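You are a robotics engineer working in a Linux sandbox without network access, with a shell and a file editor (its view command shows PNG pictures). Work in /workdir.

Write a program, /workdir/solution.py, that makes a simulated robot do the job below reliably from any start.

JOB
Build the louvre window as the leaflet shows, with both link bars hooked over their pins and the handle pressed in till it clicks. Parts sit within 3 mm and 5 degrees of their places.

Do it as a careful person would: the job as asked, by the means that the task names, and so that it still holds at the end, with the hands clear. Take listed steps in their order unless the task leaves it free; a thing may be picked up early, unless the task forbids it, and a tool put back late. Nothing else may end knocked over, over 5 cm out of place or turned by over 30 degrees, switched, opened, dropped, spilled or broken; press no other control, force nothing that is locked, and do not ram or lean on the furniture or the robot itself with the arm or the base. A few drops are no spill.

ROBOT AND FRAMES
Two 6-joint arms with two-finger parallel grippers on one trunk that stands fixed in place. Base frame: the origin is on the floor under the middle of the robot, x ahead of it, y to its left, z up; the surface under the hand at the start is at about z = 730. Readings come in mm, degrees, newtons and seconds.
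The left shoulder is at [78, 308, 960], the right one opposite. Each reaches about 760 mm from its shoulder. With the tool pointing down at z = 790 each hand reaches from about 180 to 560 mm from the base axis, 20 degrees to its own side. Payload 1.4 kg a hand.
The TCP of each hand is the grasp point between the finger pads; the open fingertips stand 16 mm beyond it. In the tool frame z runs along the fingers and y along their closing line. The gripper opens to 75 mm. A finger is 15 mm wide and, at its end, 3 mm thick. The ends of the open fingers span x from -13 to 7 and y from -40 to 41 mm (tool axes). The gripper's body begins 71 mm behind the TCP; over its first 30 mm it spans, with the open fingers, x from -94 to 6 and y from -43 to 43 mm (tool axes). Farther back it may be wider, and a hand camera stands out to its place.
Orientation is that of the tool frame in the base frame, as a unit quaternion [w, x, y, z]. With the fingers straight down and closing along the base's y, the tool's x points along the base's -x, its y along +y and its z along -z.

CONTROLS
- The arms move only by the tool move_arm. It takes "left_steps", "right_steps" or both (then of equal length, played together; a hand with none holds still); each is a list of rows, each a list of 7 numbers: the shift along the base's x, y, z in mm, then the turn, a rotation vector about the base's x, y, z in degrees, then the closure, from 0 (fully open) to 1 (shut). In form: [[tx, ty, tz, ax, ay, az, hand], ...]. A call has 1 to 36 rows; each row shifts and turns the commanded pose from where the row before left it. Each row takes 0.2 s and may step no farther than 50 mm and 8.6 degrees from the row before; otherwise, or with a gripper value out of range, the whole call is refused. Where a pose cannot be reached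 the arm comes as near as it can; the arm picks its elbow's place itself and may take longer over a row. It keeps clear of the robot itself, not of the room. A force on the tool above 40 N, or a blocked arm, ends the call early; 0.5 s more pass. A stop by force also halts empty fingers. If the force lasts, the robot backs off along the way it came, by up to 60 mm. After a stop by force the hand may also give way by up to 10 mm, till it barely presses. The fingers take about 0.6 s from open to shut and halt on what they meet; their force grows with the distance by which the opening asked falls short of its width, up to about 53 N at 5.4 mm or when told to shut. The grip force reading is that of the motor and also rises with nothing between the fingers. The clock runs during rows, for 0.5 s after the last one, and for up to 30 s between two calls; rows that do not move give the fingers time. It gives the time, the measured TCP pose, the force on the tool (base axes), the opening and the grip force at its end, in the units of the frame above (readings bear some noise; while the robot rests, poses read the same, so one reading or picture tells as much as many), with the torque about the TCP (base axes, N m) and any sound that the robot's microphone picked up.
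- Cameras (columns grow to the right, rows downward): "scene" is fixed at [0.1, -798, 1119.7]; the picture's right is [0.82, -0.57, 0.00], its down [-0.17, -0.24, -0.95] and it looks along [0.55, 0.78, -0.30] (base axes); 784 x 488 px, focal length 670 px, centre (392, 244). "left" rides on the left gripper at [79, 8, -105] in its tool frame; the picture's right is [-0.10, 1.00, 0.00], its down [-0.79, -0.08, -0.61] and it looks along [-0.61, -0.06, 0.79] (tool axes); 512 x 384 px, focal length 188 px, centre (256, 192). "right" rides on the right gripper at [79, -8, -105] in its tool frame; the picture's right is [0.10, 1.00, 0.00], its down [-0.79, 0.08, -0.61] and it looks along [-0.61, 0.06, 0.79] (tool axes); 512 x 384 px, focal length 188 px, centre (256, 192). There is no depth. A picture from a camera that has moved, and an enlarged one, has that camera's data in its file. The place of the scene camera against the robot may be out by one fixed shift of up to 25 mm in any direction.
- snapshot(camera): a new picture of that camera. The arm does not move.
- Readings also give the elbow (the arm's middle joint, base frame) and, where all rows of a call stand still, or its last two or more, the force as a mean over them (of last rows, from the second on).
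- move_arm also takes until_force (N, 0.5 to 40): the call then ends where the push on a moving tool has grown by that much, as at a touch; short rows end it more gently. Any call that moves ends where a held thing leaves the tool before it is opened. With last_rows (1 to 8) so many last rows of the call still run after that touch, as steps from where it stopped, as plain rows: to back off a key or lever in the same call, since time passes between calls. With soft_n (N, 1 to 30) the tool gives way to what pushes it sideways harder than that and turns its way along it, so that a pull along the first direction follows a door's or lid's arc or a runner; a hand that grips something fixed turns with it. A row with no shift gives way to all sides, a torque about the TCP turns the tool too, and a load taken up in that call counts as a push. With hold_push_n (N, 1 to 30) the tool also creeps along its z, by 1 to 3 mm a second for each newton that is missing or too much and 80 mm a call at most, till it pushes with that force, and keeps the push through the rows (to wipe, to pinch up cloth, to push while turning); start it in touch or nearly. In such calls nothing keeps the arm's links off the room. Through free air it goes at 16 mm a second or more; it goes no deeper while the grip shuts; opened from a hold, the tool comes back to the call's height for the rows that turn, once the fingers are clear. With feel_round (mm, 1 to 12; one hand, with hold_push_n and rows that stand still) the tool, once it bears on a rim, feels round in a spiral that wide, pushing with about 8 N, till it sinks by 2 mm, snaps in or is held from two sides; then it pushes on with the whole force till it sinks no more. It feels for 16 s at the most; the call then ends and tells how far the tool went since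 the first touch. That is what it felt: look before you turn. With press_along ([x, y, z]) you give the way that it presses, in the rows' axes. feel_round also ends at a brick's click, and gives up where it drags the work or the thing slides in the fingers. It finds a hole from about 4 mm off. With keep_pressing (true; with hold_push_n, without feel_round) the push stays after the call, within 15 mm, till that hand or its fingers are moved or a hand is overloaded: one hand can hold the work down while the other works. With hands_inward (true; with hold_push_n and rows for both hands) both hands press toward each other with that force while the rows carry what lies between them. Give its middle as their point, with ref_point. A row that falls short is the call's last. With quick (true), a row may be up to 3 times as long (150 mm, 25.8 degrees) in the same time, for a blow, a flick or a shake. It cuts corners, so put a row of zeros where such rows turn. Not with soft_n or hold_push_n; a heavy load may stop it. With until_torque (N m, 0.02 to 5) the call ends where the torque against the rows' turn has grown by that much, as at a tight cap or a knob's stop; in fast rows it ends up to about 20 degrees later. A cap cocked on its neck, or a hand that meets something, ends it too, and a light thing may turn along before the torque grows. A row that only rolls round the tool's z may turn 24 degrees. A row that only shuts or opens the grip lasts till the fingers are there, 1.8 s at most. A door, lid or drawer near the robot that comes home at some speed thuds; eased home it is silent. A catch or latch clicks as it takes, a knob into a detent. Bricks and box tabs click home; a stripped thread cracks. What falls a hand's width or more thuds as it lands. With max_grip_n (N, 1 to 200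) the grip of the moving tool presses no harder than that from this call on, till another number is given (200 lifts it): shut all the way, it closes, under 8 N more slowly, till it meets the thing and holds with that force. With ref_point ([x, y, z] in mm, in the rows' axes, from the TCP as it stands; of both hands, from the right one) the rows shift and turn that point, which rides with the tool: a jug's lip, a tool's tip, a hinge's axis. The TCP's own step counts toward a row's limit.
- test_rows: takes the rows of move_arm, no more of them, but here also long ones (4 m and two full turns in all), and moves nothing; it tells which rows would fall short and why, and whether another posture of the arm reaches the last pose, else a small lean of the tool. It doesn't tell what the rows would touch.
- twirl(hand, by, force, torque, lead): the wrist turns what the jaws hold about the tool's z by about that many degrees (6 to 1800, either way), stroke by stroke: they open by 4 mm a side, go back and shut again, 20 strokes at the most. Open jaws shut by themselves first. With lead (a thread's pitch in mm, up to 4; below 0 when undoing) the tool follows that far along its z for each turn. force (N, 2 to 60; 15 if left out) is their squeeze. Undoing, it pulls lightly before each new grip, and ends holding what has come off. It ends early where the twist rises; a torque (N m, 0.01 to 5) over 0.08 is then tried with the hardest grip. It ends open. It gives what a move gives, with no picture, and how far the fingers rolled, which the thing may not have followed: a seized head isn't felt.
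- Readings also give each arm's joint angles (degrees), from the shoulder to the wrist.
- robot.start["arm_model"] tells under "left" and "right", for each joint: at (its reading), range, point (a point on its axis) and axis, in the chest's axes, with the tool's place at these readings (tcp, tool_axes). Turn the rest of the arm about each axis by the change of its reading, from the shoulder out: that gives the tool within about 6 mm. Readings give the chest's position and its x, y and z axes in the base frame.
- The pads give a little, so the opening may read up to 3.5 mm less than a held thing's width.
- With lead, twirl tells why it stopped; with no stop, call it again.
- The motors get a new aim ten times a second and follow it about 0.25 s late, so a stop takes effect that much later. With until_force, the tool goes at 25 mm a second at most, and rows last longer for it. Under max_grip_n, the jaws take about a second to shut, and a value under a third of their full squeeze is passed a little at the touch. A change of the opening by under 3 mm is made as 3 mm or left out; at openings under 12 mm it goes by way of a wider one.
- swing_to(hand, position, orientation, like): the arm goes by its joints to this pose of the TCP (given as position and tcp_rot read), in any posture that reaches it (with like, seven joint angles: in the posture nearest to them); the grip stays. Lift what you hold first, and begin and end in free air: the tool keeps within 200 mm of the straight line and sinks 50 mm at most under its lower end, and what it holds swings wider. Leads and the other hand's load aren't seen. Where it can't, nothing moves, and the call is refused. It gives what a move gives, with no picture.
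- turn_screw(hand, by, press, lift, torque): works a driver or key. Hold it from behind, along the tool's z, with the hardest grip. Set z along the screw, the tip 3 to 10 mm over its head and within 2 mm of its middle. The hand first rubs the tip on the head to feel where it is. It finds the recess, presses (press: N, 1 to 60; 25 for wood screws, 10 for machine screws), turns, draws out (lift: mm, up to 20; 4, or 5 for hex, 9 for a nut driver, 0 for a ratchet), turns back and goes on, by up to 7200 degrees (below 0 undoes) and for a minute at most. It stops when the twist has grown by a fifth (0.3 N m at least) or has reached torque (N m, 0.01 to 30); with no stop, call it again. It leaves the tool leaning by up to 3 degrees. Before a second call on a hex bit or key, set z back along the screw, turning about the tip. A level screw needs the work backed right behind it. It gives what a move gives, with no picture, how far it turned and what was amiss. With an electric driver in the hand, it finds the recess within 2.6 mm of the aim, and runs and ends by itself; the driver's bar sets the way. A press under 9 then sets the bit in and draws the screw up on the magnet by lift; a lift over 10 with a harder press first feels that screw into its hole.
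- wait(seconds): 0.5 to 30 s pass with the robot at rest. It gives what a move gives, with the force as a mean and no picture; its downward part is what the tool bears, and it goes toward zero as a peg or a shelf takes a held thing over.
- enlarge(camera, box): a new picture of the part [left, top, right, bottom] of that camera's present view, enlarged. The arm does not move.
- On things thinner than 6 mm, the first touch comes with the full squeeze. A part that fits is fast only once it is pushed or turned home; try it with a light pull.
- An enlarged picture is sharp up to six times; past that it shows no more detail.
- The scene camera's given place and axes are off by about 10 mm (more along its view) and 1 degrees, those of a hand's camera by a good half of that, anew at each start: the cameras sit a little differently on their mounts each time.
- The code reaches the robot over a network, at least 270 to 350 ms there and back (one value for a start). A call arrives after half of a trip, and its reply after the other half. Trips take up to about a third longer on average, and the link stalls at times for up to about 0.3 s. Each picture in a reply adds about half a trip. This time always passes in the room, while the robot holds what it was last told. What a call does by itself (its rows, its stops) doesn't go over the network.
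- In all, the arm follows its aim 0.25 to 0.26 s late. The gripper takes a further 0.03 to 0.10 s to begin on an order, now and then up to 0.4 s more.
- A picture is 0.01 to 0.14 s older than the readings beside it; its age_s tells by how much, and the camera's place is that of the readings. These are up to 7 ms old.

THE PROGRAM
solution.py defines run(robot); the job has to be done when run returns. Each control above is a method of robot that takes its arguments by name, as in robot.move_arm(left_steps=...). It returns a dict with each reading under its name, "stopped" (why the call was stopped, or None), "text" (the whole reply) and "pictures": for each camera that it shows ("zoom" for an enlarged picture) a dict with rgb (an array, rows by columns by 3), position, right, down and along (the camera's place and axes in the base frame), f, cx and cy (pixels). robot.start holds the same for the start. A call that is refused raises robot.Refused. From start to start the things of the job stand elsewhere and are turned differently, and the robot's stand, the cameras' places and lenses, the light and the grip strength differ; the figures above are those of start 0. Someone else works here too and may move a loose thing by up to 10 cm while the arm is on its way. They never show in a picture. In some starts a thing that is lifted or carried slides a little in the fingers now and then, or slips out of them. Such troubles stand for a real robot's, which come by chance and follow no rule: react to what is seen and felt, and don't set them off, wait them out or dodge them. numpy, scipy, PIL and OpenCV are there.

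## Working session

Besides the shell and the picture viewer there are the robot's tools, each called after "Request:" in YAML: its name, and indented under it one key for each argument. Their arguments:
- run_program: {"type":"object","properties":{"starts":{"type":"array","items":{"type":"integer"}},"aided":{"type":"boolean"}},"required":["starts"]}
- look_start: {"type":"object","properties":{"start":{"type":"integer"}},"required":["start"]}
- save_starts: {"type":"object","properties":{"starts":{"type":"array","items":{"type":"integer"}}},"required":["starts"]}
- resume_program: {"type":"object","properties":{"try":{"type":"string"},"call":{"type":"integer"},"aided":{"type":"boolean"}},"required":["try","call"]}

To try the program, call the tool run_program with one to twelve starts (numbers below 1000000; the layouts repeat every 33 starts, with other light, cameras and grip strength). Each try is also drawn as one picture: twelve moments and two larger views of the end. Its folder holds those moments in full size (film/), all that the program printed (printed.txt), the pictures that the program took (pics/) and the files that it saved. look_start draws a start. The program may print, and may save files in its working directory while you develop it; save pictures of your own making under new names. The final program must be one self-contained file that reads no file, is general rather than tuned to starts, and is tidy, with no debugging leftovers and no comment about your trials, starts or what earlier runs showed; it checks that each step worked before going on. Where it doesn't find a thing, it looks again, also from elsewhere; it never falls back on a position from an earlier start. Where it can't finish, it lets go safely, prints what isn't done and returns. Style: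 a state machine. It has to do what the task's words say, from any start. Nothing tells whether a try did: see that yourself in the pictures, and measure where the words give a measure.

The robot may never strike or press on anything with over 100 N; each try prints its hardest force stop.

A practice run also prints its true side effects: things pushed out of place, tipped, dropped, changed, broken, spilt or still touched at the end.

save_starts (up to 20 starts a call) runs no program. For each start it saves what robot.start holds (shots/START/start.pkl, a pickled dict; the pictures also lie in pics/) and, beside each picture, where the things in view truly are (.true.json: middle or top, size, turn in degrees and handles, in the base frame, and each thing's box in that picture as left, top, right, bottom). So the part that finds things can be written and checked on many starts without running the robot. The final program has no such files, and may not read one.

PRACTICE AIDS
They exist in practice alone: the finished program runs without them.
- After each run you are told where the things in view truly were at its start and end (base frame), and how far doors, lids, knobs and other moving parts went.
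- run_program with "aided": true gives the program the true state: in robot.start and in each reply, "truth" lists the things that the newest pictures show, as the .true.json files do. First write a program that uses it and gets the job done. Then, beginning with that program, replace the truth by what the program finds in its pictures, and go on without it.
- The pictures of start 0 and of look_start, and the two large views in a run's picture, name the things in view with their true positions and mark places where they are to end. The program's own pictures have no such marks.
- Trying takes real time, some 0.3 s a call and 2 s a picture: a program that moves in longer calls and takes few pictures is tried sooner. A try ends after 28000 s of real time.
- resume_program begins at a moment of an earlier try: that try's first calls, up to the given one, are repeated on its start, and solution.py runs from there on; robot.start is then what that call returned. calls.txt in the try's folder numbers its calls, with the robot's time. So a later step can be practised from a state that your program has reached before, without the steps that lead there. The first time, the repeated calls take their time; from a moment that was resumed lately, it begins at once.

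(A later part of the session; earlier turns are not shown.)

Request:
run_program:
  starts: [40,41,42,43,44,45,46,47]
  aided: true

```text
start 40: the program ran to its end; ended at 134 s after 54 calls; force stops 0; side effects: none; picture: runs/018_start40/film.png
truly, at the start (base frame, mm): louvre frame middle [393.0, 46.0, 761.0], turned -98.0 degrees; glass slat middle [462.0, 350.0, 786.0], turned 0.0 degrees; glass slat middle [462.0, 295.0, 786.0], turned 0.0 degrees; glass slat middle [462.0, 240.0, 786.0], turned 0.0 degrees; slat clip middle [283.0, -157.0, 738.0], turned -109.0 degrees; slat clip middle [550.0, -467.0, 738.0], turned 154.0 degrees; slat clip middle [293.0, -329.0, 738.0], turned -8.0 degrees; slat clip middle [422.0, -378.0, 738.0], turned 134.0 degrees; slat clip middle [430.0, -418.0, 738.0], turned -46.0 degrees; slat clip middle [262.0, -274.0, 738.0], turned -23.0 degrees; link bar middle [462.0, -297.0, 748.0], turned -90.0 degrees; link bar middle [462.0, -337.0, 748.0], turned -90.0 degrees; louvre handle middle [554.0, -207.0, 776.0], turned 90.0 degrees; blue mailer left inner wall middle [357.0, -495.0, 731.0], turned to 0.0 degrees (shut 90.0, open 0.0); blue mailer left wall top middle [357.0, -526.0, 731.0], turned to 0.0 degrees (shut 90.0, open 0.0); green plug middle [280.0, 679.0, 738.0], turned 0.0 degrees
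truly, at the end (base frame, mm): louvre frame middle [393.0, 46.0, 761.0], turned -98.0 degrees; glass slat middle [462.0, 350.0, 786.0], turned 0.0 degrees; glass slat middle [462.0, 295.0, 786.0], turned 0.0 degrees; glass slat middle [462.0, 240.0, 786.0], turned 0.0 degrees; slat clip middle [283.0, -157.0, 738.0], turned -109.0 degrees; slat clip middle [550.0, -467.0, 738.0], turned 154.0 degrees; slat clip middle [293.0, -329.0, 738.0], turned -8.0 degrees; slat clip middle [422.0, -378.0, 738.0], turned 134.0 degrees; slat clip middle [430.0, -418.0, 738.0], turned -46.0 degrees; slat clip middle [262.0, -274.0, 738.0], turned -23.0 degrees; link bar middle [462.0, -297.0, 748.0], turned -90.0 degrees; link bar middle [462.0, -337.0, 748.0], turned -90.0 degrees; louvre handle middle [554.0, -207.0, 776.0], turned 90.0 degrees; louvre leaflet middle [709.0, 72.0, 863.0], turned -96.0 degrees; blue mailer left inner wall middle [357.0, -495.0, 731.0], turned to 0.0 degrees (shut 90.0, open 0.0); blue mailer left lid wing middle [525.0, -575.0, 731.0], turned to 0.0 degrees (shut 90.0, open 0.0)
truly, parts that move: blue mailer left inner wall turns from 90 (shut) to 0 (open) degrees: 0 at the start, 0 to 0 on the way, 0 at the end; blue mailer left wall top turns from 90 (shut) to 0 (open) degrees: 0 at the start, 0 to 0 on the way, 0 at the end; blue mailer left outer wall turns from 90 (shut) to 0 (open) degrees: -0 at the start, -0 to -0 on the way, -0 at the end; blue mailer left front ear turns from 90 (shut) to 0 (open) degrees: -0 at the start, -0 to -0 on the way, -0 at the end; blue mailer left back ear turns from 90 (shut) to 0 (open) degrees: 0 at the start, 0 to 0 on the way, 0 at the end; blue mailer left lid wing turns from 90 (shut) to 0 (open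) degrees: 0 at the start, 0 to 0 on the way, 0 at the end

start 41: the program crashed; ended at 82 s after 24 calls; force stops 0; side effects: none; picture: runs/018_start41/film.png
truly, at the start (base frame, mm): louvre frame middle [398.0, -60.0, 761.0], turned -88.0 degrees; glass slat middle [412.0, 250.0, 786.0], turned 0.0 degrees; glass slat middle [412.0, 195.0, 786.0], turned 0.0 degrees; glass slat middle [412.0, 140.0, 786.0], turned 0.0 degrees; slat clip middle [517.0, -376.0, 741.0], turned 76.0 degrees; slat clip middle [350.0, -511.0, 738.0], turned 82.0 degrees; slat clip middle [495.0, -482.0, 738.0], turned 60.0 degrees; slat clip middle [432.0, -488.0, 738.0], turned -170.0 degrees; slat clip middle [501.0, -245.0, 740.0], turned 91.0 degrees; slat clip middle [239.0, -383.0, 738.0], turned -147.0 degrees; link bar middle [412.0, -397.0, 748.0], turned -90.0 degrees; link bar middle [412.0, -437.0, 748.0], turned -90.0 degrees; louvre handle middle [504.0, -307.0, 776.0], turned 90.0 degrees; blue mailer left front ear middle [225.0, -663.0, 731.0], turned to -0.0 degrees (shut 90.0, open 0.0); blue mailer left inner wall middle [307.0, -595.0, 731.0], turned to 0.0 degrees (shut 90.0, open 0.0); blue mailer left wall top middle [307.0, -626.0, 731.0], turned to 0.0 degrees (shut 90.0, open 0.0)
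truly, at the end (base frame, mm): louvre frame middle [398.0, -60.0, 761.0], turned -88.0 degrees; glass slat middle [412.0, 250.0, 786.0], turned 0.0 degrees; glass slat middle [412.0, 195.0, 786.0], turned 0.0 degrees; glass slat middle [412.0, 140.0, 786.0], turned 0.0 degrees; slat clip middle [517.0, -376.0, 741.0], turned 76.0 degrees; slat clip middle [350.0, -511.0, 738.0], turned 82.0 degrees; slat clip middle [495.0, -482.0, 738.0], turned 60.0 degrees; slat clip middle [432.0, -488.0, 738.0], turned -170.0 degrees; slat clip middle [501.0, -245.0, 740.0], turned 91.0 degrees; slat clip middle [239.0, -383.0, 738.0], turned -147.0 degrees; link bar middle [412.0, -397.0, 748.0], turned -90.0 degrees; link bar middle [412.0, -437.0, 748.0], turned -90.0 degrees; louvre handle middle [504.0, -307.0, 776.0], turned 90.0 degrees; louvre leaflet middle [677.0, -22.0, 863.0], turned -90.0 degrees
truly, parts that move: blue mailer left front ear turns from 90 (shut) to 0 (open) degrees: -0 at the start, -0 to -0 on the way, -0 at the end; blue mailer left inner wall turns from 90 (shut) to 0 (open) degrees: 0 at the start, 0 to 0 on the way, 0 at the end; blue mailer left wall top turns from 90 (shut) to 0 (open) degrees: 0 at the start, 0 to 0 on the way, 0 at the end
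Traceback (most recent call last):
  File "solution.py", line 1485, in run
    S.locate_frame()
    ~~~~~~~~~~~~~~^^
  File "solution.py", line 1377, in locate_frame
    raise Setback("the frame can't be seen well enough")
<run_path>.Setback: the frame can't be seen well enough

start 42: the program ran to its end; ended at 138 s after 54 calls; force stops 0; side effects: none; picture: runs/018_start42/film.png
truly, at the start (base frame, mm): louvre frame middle [372.0, 47.0, 761.0], turned -86.0 degrees; glass slat middle [412.0, 350.0, 786.0], turned 0.0 degrees; glass slat middle [412.0, 295.0, 786.0], turned 0.0 degrees; glass slat middle [412.0, 240.0, 786.0], turned 0.0 degrees; slat clip middle [352.0, -217.0, 744.0], turned 1.0 degrees; slat clip middle [277.0, -182.0, 738.0], turned 15.0 degrees; slat clip middle [511.0, -244.0, 781.0], turned -9.0 degrees; slat clip middle [527.0, -437.0, 738.0], turned 166.0 degrees; slat clip middle [611.0, -256.0, 738.0], turned -87.0 degrees; slat clip middle [473.0, -182.0, 744.0], turned 170.0 degrees; link bar middle [412.0, -297.0, 748.0], turned -90.0 degrees; link bar middle [412.0, -337.0, 748.0], turned -90.0 degrees; louvre handle middle [504.0, -207.0, 776.0], turned 90.0 degrees; blue mailer left inner wall middle [307.0, -495.0, 731.0], turned to 0.0 degrees (shut 90.0, open 0.0); blue mailer left wall top middle [307.0, -526.0, 731.0], turned to 0.0 degrees (shut 90.0, open 0.0); blue mailer left front ear middle [224.0, -563.0, 731.0], turned to -0.0 degrees (shut 90.0, open 0.0)
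truly, at the end (base frame, mm): louvre frame middle [372.0, 47.0, 761.0], turned -86.0 degrees; glass slat middle [412.0, 350.0, 786.0], turned 0.0 degrees; glass slat middle [412.0, 295.0, 786.0], turned 0.0 degrees; glass slat middle [412.0, 240.0, 786.0], turned 0.0 degrees; slat clip middle [352.0, -217.0, 744.0], turned 1.0 degrees; slat clip middle [277.0, -182.0, 738.0], turned 15.0 degrees; slat clip middle [511.0, -244.0, 781.0], turned -9.0 degrees; slat clip middle [527.0, -437.0, 738.0], turned 166.0 degrees; slat clip middle [611.0, -256.0, 738.0], turned -87.0 degrees; slat clip middle [473.0, -182.0, 744.0], turned 170.0 degrees; link bar middle [412.0, -297.0, 748.0], turned -90.0 degrees; link bar middle [412.0, -337.0, 748.0], turned -90.0 degrees; louvre handle middle [504.0, -207.0, 776.0], turned 90.0 degrees; louvre leaflet middle [663.0, 10.0, 863.0], turned -93.0 degrees; blue mailer left lid wing middle [475.0, -575.0, 731.0], turned to 0.0 degrees (shut 90.0, open 0.0); blue mailer left back ear middle [390.0, -563.0, 731.0], turned to 0.0 degrees (shut 90.0, open 0.0)
truly, parts that move: blue mailer left inner wall turns from 90 (shut) to 0 (open) degrees: 0 at the start, 0 to 0 on the way, 0 at the end; blue mailer left wall top turns from 90 (shut) to 0 (open) degrees: 0 at the start, 0 to 0 on the way, 0 at the end; blue mailer left front ear turns from 90 (shut) to 0 (open) degrees: -0 at the start, -0 to -0 on the way, -0 at the end; blue mailer left outer wall turns from 90 (shut) to 0 (open) degrees: -0 at the start, -0 to -0 on the way, -0 at the end; blue mailer left back ear turns from 90 (shut) to 0 (open) degrees: 0 at the start, 0 to 0 on the way, 0 at the end; blue mailer left lid wing turns from 90 (shut) to 0 (open) degrees: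 0 at the start, 0 to 0 on the way, 0 at the end

start 43: the program ran to its end; ended at 135 s after 54 calls; force stops 0; side effects: none; picture: runs/018_start43/film.png
truly, at the start (base frame, mm): louvre frame middle [360.0, -4.0, 761.0], turned -8.0 degrees; glass slat middle [412.0, 300.0, 786.0], turned 0.0 degrees; glass slat middle [412.0, 245.0, 786.0], turned 0.0 degrees; glass slat middle [412.0, 190.0, 786.0], turned 0.0 degrees; slat clip middle [269.0, -411.0, 738.0], turned 2.0 degrees; slat clip middle [477.0, -453.0, 738.0], turned 89.0 degrees; slat clip middle [555.0, -269.0, 738.0], turned 10.0 degrees; slat clip middle [620.0, -356.0, 738.0], turned 11.0 degrees; slat clip middle [259.0, -280.0, 738.0], turned 66.0 degrees; slat clip middle [457.0, -189.0, 778.0], turned 92.0 degrees; link bar middle [412.0, -347.0, 748.0], turned -90.0 degrees; link bar middle [412.0, -387.0, 748.0], turned -90.0 degrees; louvre handle middle [504.0, -257.0, 776.0], turned 90.0 degrees; blue mailer left inner wall middle [307.0, -545.0, 731.0], turned to 0.0 degrees (shut 90.0, open 0.0); louvre leaflet middle [671.0, 13.0, 863.0], turned -88.0 degrees; blue mailer left wall top middle [307.0, -576.0, 731.0], turned to 0.0 degrees (shut 90.0, open 0.0)
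truly, at the end (base frame, mm): louvre frame middle [360.0, -4.0, 761.0], turned -8.0 degrees; glass slat middle [412.0, 300.0, 786.0], turned 0.0 degrees; glass slat middle [412.0, 245.0, 786.0], turned 0.0 degrees; glass slat middle [412.0, 190.0, 786.0], turned 0.0 degrees; slat clip middle [269.0, -411.0, 738.0], turned 2.0 degrees; slat clip middle [477.0, -453.0, 738.0], turned 89.0 degrees; slat clip middle [555.0, -269.0, 738.0], turned 10.0 degrees; slat clip middle [620.0, -356.0, 738.0], turned 11.0 degrees; slat clip middle [259.0, -280.0, 738.0], turned 66.0 degrees; slat clip middle [457.0, -189.0, 778.0], turned 92.0 degrees; link bar middle [412.0, -347.0, 748.0], turned -90.0 degrees; link bar middle [412.0, -387.0, 748.0], turned -90.0 degrees; louvre handle middle [504.0, -257.0, 776.0], turned 90.0 degrees; blue mailer left lid wing middle [475.0, -625.0, 731.0], turned to 0.0 degrees (shut 90.0, open 0.0); blue mailer left back ear middle [390.0, -613.0, 731.0], turned to 0.0 degrees (shut 90.0, open 0.0); blue mailer left inner wall middle [307.0, -545.0, 731.0], turned to 0.0 degrees (shut 90.0, open 0.0)
truly, parts that move: blue mailer left inner wall turns from 90 (shut) to 0 (open) degrees: 0 at the start, 0 to 0 on the way, 0 at the end; blue mailer left wall top turns from 90 (shut) to 0 (open) degrees: 0 at the start, 0 to 0 on the way, 0 at the end; blue mailer left lid wing turns from 90 (shut) to 0 (open) degrees: 0 at the start, 0 to 0 on the way, 0 at the end; blue mailer left back ear turns from 90 (shut) to 0 (open) degrees: 0 at the start, 0 to 0 on the way, 0 at the end

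start 44: the program ran to its end; ended at 145 s after 54 calls; force stops 0; side effects: none; picture: runs/018_start44/film.png
truly, at the start (base frame, mm): louvre frame middle [430.0, 86.0, 761.0], turned -82.0 degrees; glass slat middle [462.0, 400.0, 786.0], turned 0.0 degrees; glass slat middle [462.0, 345.0, 786.0], turned 0.0 degrees; glass slat middle [462.0, 290.0, 786.0], turned 0.0 degrees; slat clip middle [472.0, -325.0, 738.0], turned 84.0 degrees; slat clip middle [290.0, -337.0, 738.0], turned -2.0 degrees; slat clip middle [285.0, -240.0, 738.0], turned 124.0 degrees; slat clip middle [546.0, -222.0, 741.0], turned 80.0 degrees; slat clip middle [294.0, -138.0, 738.0], turned 105.0 degrees; slat clip middle [599.0, -188.0, 742.0], turned 97.0 degrees; link bar middle [462.0, -247.0, 748.0], turned -90.0 degrees; link bar middle [462.0, -287.0, 748.0], turned -90.0 degrees; louvre handle middle [554.0, -157.0, 776.0], turned 90.0 degrees; blue mailer left front ear middle [274.0, -513.0, 731.0], turned to -0.0 degrees (shut 90.0, open 0.0); blue mailer left wall top middle [357.0, -476.0, 731.0], turned to 0.0 degrees (shut 90.0, open 0.0); blue mailer left inner wall middle [357.0, -445.0, 731.0], turned to 0.0 degrees (shut 90.0, open 0.0)
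truly, at the end (base frame, mm): louvre frame middle [430.0, 86.0, 761.0], turned -82.0 degrees; glass slat middle [462.0, 400.0, 786.0], turned 0.0 degrees; glass slat middle [462.0, 345.0, 786.0], turned 0.0 degrees; glass slat middle [462.0, 290.0, 786.0], turned 0.0 degrees; slat clip middle [472.0, -325.0, 738.0], turned 84.0 degrees; slat clip middle [290.0, -337.0, 738.0], turned -2.0 degrees; slat clip middle [285.0, -240.0, 738.0], turned 124.0 degrees; slat clip middle [546.0, -222.0, 741.0], turned 80.0 degrees; slat clip middle [294.0, -138.0, 738.0], turned 105.0 degrees; slat clip middle [599.0, -188.0, 742.0], turned 97.0 degrees; link bar middle [462.0, -247.0, 748.0], turned -90.0 degrees; link bar middle [462.0, -287.0, 748.0], turned -90.0 degrees; louvre handle middle [554.0, -157.0, 776.0], turned 90.0 degrees; louvre leaflet middle [725.0, 74.0, 863.0], turned -93.0 degrees; green plug middle [280.0, 729.0, 738.0], turned 0.0 degrees; blue mailer left inner wall middle [357.0, -445.0, 731.0], turned to 0.0 degrees (shut 90.0, open 0.0)
truly, parts that move: blue mailer left front ear turns from 90 (shut) to 0 (open) degrees: -0 at the start, -0 to -0 on the way, -0 at the end; blue mailer left wall top turns from 90 (shut) to 0 (open) degrees: 0 at the start, 0 to 0 on the way, 0 at the end; blue mailer left inner wall turns from 90 (shut) to 0 (open) degrees: 0 at the start, 0 to 0 on the way, 0 at the end; blue mailer left outer wall turns from 90 (shut) to 0 (open) degrees: -0 at the start, -0 to -0 on the way, -0 at the end; blue mailer left back ear turns from 90 (shut) to 0 (open) degrees: 0 at the start, 0 to 0 on the way, 0 at the end; blue mailer left lid wing turns from 90 (shut) to 0 (open) degrees: 0 at the start, 0 to 0 on the way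, 0 at the end

start 45: the program ran to its end; ended at 141 s after 54 calls; force stops 0; side effects: none; picture: runs/018_start45/film.png
truly, at the start (base frame, mm): louvre frame middle [415.0, 84.0, 761.0], turned -91.0 degrees; glass slat middle [462.0, 400.0, 786.0], turned 0.0 degrees; glass slat middle [462.0, 345.0, 786.0], turned 0.0 degrees; glass slat middle [462.0, 290.0, 786.0], turned 0.0 degrees; slat clip middle [415.0, -77.0, 770.0], turned -3.0 degrees; slat clip middle [377.0, -358.0, 738.0], turned 23.0 degrees; slat clip middle [505.0, -380.0, 738.0], turned 41.0 degrees; slat clip middle [277.0, -228.0, 738.0], turned 106.0 degrees; slat clip middle [315.0, -135.0, 740.0], turned 143.0 degrees; slat clip middle [675.0, -245.0, 738.0], turned 125.0 degrees; link bar middle [462.0, -247.0, 748.0], turned -90.0 degrees; link bar middle [462.0, -287.0, 748.0], turned -90.0 degrees; louvre handle middle [554.0, -157.0, 776.0], turned 90.0 degrees; blue mailer left inner wall middle [357.0, -445.0, 731.0], turned to 0.0 degrees (shut 90.0, open 0.0); blue mailer left wall top middle [357.0, -476.0, 731.0], turned to 0.0 degrees (shut 90.0, open 0.0); blue mailer left outer wall middle [357.0, -506.0, 731.0], turned to -0.0 degrees (shut 90.0, open 0.0)
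truly, at the end (base frame, mm): louvre frame middle [415.0, 84.0, 761.0], turned -91.0 degrees; glass slat middle [462.0, 400.0, 786.0], turned 0.0 degrees; glass slat middle [462.0, 345.0, 786.0], turned 0.0 degrees; glass slat middle [462.0, 290.0, 786.0], turned 0.0 degrees; slat clip middle [415.0, -77.0, 770.0], turned -3.0 degrees; slat clip middle [377.0, -358.0, 738.0], turned 23.0 degrees; slat clip middle [505.0, -380.0, 738.0], turned 41.0 degrees; slat clip middle [277.0, -228.0, 738.0], turned 106.0 degrees; slat clip middle [315.0, -135.0, 740.0], turned 143.0 degrees; slat clip middle [675.0, -245.0, 738.0], turned 125.0 degrees; link bar middle [462.0, -247.0, 748.0], turned -90.0 degrees; link bar middle [462.0, -287.0, 748.0], turned -90.0 degrees; louvre handle middle [554.0, -157.0, 776.0], turned 90.0 degrees; blue mailer left lid wing middle [525.0, -525.0, 731.0], turned to 0.0 degrees (shut 90.0, open 0.0); blue mailer left inner wall middle [357.0, -445.0, 731.0], turned to 0.0 degrees (shut 90.0, open 0.0); louvre leaflet middle [706.0, 39.0, 863.0], turned -88.0 degrees
truly, parts that move: blue mailer left inner wall turns from 90 (shut) to 0 (open) degrees: 0 at the start, 0 to 0 on the way, 0 at the end; blue mailer left wall top turns from 90 (shut) to 0 (open) degrees: 0 at the start, 0 to 0 on the way, 0 at the end; blue mailer left outer wall turns from 90 (shut) to 0 (open) degrees: -0 at the start, -0 to -0 on the way, -0 at the end; blue mailer left front ear turns from 90 (shut) to 0 (open) degrees: -0 at the start, -0 to -0 on the way, -0 at the end; blue mailer left back ear turns from 90 (shut) to 0 (open) degrees: 0 at the start, 0 to 0 on the way, 0 at the end; blue mailer left lid wing turns from 90 (shut) to 0 (open) degrees: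 0 at the start, 0 to 0 on the way, 0 at the end

start 46: the program ran to its end; ended at 157 s after 60 calls; force stops 0; side effects: none; picture: runs/018_start46/film.png
truly, at the start (base frame, mm): louvre frame middle [315.0, -50.0, 761.0], turned -90.0 degrees; glass slat middle [362.0, 250.0, 786.0], turned 0.0 degrees; glass slat middle [362.0, 195.0, 786.0], turned 0.0 degrees; glass slat middle [362.0, 140.0, 786.0], turned 0.0 degrees; slat clip middle [197.0, -243.0, 738.0], turned -90.0 degrees; slat clip middle [401.0, -372.0, 745.0], turned 94.0 degrees; slat clip middle [467.0, -537.0, 738.0], turned -134.0 degrees; slat clip middle [236.0, -533.0, 746.0], turned 63.0 degrees; slat clip middle [599.0, -310.0, 738.0], turned -148.0 degrees; slat clip middle [522.0, -421.0, 738.0], turned 37.0 degrees; link bar middle [362.0, -398.0, 748.0], turned -90.0 degrees; link bar middle [362.0, -437.0, 748.0], turned -90.0 degrees; louvre handle middle [454.0, -307.0, 776.0], turned 90.0 degrees; blue mailer left inner wall middle [257.0, -595.0, 732.0], turned to 0.0 degrees (shut 90.0, open 0.0); blue mailer left wall top middle [257.0, -626.0, 731.0], turned to 0.0 degrees (shut 90.0, open 0.0)
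truly, at the end (base frame, mm): louvre frame middle [315.0, -50.0, 761.0], turned -90.0 degrees; glass slat middle [362.0, 250.0, 786.0], turned 0.0 degrees; glass slat middle [362.0, 195.0, 786.0], turned 0.0 degrees; glass slat middle [362.0, 140.0, 786.0], turned 0.0 degrees; slat clip middle [197.0, -243.0, 738.0], turned -90.0 degrees; slat clip middle [401.0, -372.0, 745.0], turned 94.0 degrees; slat clip middle [467.0, -537.0, 738.0], turned -134.0 degrees; slat clip middle [236.0, -533.0, 746.0], turned 63.0 degrees; slat clip middle [599.0, -310.0, 738.0], turned -148.0 degrees; slat clip middle [522.0, -421.0, 738.0], turned 37.0 degrees; link bar middle [362.0, -398.0, 748.0], turned -90.0 degrees; link bar middle [362.0, -437.0, 748.0], turned -90.0 degrees; louvre handle middle [454.0, -307.0, 776.0], turned 90.0 degrees; louvre leaflet middle [624.0, 34.0, 863.0], turned -90.0 degrees; blue mailer left lid wing middle [425.0, -675.0, 731.0], turned to 0.0 degrees (shut 90.0, open 0.0); blue mailer tuck flap middle [502.0, -780.0, 731.0], turned to -0.0 degrees (shut 90.0, open 0.0)
truly, parts that move: blue mailer left inner wall turns from 90 (shut) to 0 (open) degrees: 0 at the start, 0 to 0 on the way, 0 at the end; blue mailer left wall top turns from 90 (shut) to 0 (open) degrees: 0 at the start, 0 to 0 on the way, 0 at the end; blue mailer left back ear turns from 90 (shut) to 0 (open) degrees: 0 at the start, 0 to 0 on the way, 0 at the end; blue mailer left outer wall turns from 90 (shut) to 0 (open) degrees: 0 at the start, 0 to 0 on the way, 0 at the end; blue mailer left lid wing turns from 90 (shut) to 0 (open) degrees: 0 at the start, 0 to 0 on the way, 0 at the end; blue mailer tuck flap turns from 90 (shut) to 0 (open) degrees: -0 at the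 start, -0 to -0 on the way, -0 at the end; blue mailer left front ear turns from 90 (shut) to 0 (open) degrees: -0 at the start, -0 to -0 on the way, -0 at the end; blue mailer lid turns from 90 (shut) to 0 (open) degrees: -0 at the start, -0 to -0 on the way, -0 at the end

start 47: the program ran to its end; ended at 134 s after 54 calls; force stops 0; side effects: none; picture: runs/018_start47/film.png
truly, at the start (base frame, mm): louvre frame middle [433.0, 38.0, 761.0], turned -91.0 degrees; glass slat middle [462.0, 350.0, 786.0], turned 0.0 degrees; glass slat middle [462.0, 295.0, 786.0], turned 0.0 degrees; glass slat middle [462.0, 240.0, 786.0], turned 0.0 degrees; slat clip middle [330.0, -189.0, 739.0], turned 24.0 degrees; slat clip middle [576.0, -433.0, 738.0], turned -161.0 degrees; slat clip middle [276.0, -196.0, 738.0], turned -136.0 degrees; slat clip middle [542.0, -268.0, 741.0], turned 90.0 degrees; slat clip middle [468.0, -202.0, 781.0], turned -19.0 degrees; slat clip middle [459.0, -380.0, 738.0], turned -85.0 degrees; link bar middle [462.0, -297.0, 748.0], turned -90.0 degrees; link bar middle [462.0, -337.0, 748.0], turned -90.0 degrees; louvre handle middle [554.0, -207.0, 776.0], turned 90.0 degrees; blue mailer left inner wall middle [357.0, -495.0, 731.0], turned to 0.0 degrees (shut 90.0, open 0.0); blue mailer left wall top middle [357.0, -526.0, 731.0], turned to 0.0 degrees (shut 90.0, open 0.0); blue mailer left outer wall middle [357.0, -556.0, 731.0], turned to -0.0 degrees (shut 90.0, open 0.0)
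truly, at the end (base frame, mm): louvre frame middle [433.0, 38.0, 761.0], turned -91.0 degrees; glass slat middle [462.0, 350.0, 786.0], turned 0.0 degrees; glass slat middle [462.0, 295.0, 786.0], turned 0.0 degrees; glass slat middle [462.0, 240.0, 786.0], turned 0.0 degrees; slat clip middle [330.0, -189.0, 739.0], turned 24.0 degrees; slat clip middle [576.0, -433.0, 738.0], turned -161.0 degrees; slat clip middle [276.0, -196.0, 738.0], turned -136.0 degrees; slat clip middle [542.0, -268.0, 741.0], turned 90.0 degrees; slat clip middle [468.0, -202.0, 781.0], turned -19.0 degrees; slat clip middle [459.0, -380.0, 738.0], turned -85.0 degrees; link bar middle [462.0, -297.0, 748.0], turned -90.0 degrees; link bar middle [462.0, -337.0, 748.0], turned -90.0 degrees; louvre handle middle [554.0, -207.0, 776.0], turned 90.0 degrees; louvre leaflet middle [717.0, 36.0, 863.0], turned -90.0 degrees; green plug middle [280.0, 679.0, 738.0], turned 0.0 degrees; blue mailer left inner wall middle [357.0, -495.0, 731.0], turned to 0.0 degrees (shut 90.0, open 0.0)
truly, parts that move: blue mailer left inner wall turns from 90 (shut) to 0 (open) degrees: 0 at the start, 0 to 0 on the way, 0 at the end; blue mailer left wall top turns from 90 (shut) to 0 (open) degrees: 0 at the start, 0 to 0 on the way, 0 at the end; blue mailer left outer wall turns from 90 (shut) to 0 (open) degrees: -0 at the start, -0 to -0 on the way, -0 at the end; blue mailer left front ear turns from 90 (shut) to 0 (open) degrees: -0 at the start, -0 to -0 on the way, -0 at the end; blue mailer left back ear turns from 90 (shut) to 0 (open) degrees: 0 at the start, 0 to 0 on the way, 0 at the end; blue mailer left lid wing turns from 90 (shut) to 0 (open) degrees: 0 at the start, 0 to 0 on the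 way, 0 at the end
```

```bash
cd /workdir; ls; wc -l src/*.py; cat build.py
```

```text
build.py
dev
pics
probe1.py
probe2.py
probe3.py
probe4.py
runs
shots
solution.py
src
start0
tmp
  245 src/a_geometry.py
   99 src/b_models.py
  163 src/c_arm.py
  392 src/d_vision.py
  326 src/e_motion.py
  248 src/f_scene.py
 1473 total
"""python build.py [final] [extra.py]: concatenates src/*.py into solution.py (dev lines end with #DEV)."""
import sys,glob
def text(final=False,extra=()):
    s=''.join(open(f).read() for f in sorted(glob.glob('/workdir/src/[a-z]_*.py')))
    if final: s=''.join(l for l in s.splitlines(True) if not l.rstrip().endswith('#DEV'))
    else: s='import sys; sys.path.insert(0,"/workdir/dev"); import dbg\n'+s
    return s.rstrip()+'\n'+''.join('\n\n'+open(f).read() for f in extra)
if __name__=='__main__':
    open('/workdir/solution.py','w').write(text('final' in sys.argv,[a for a in sys.argv[1:] if a.endswith('.py')]))
```

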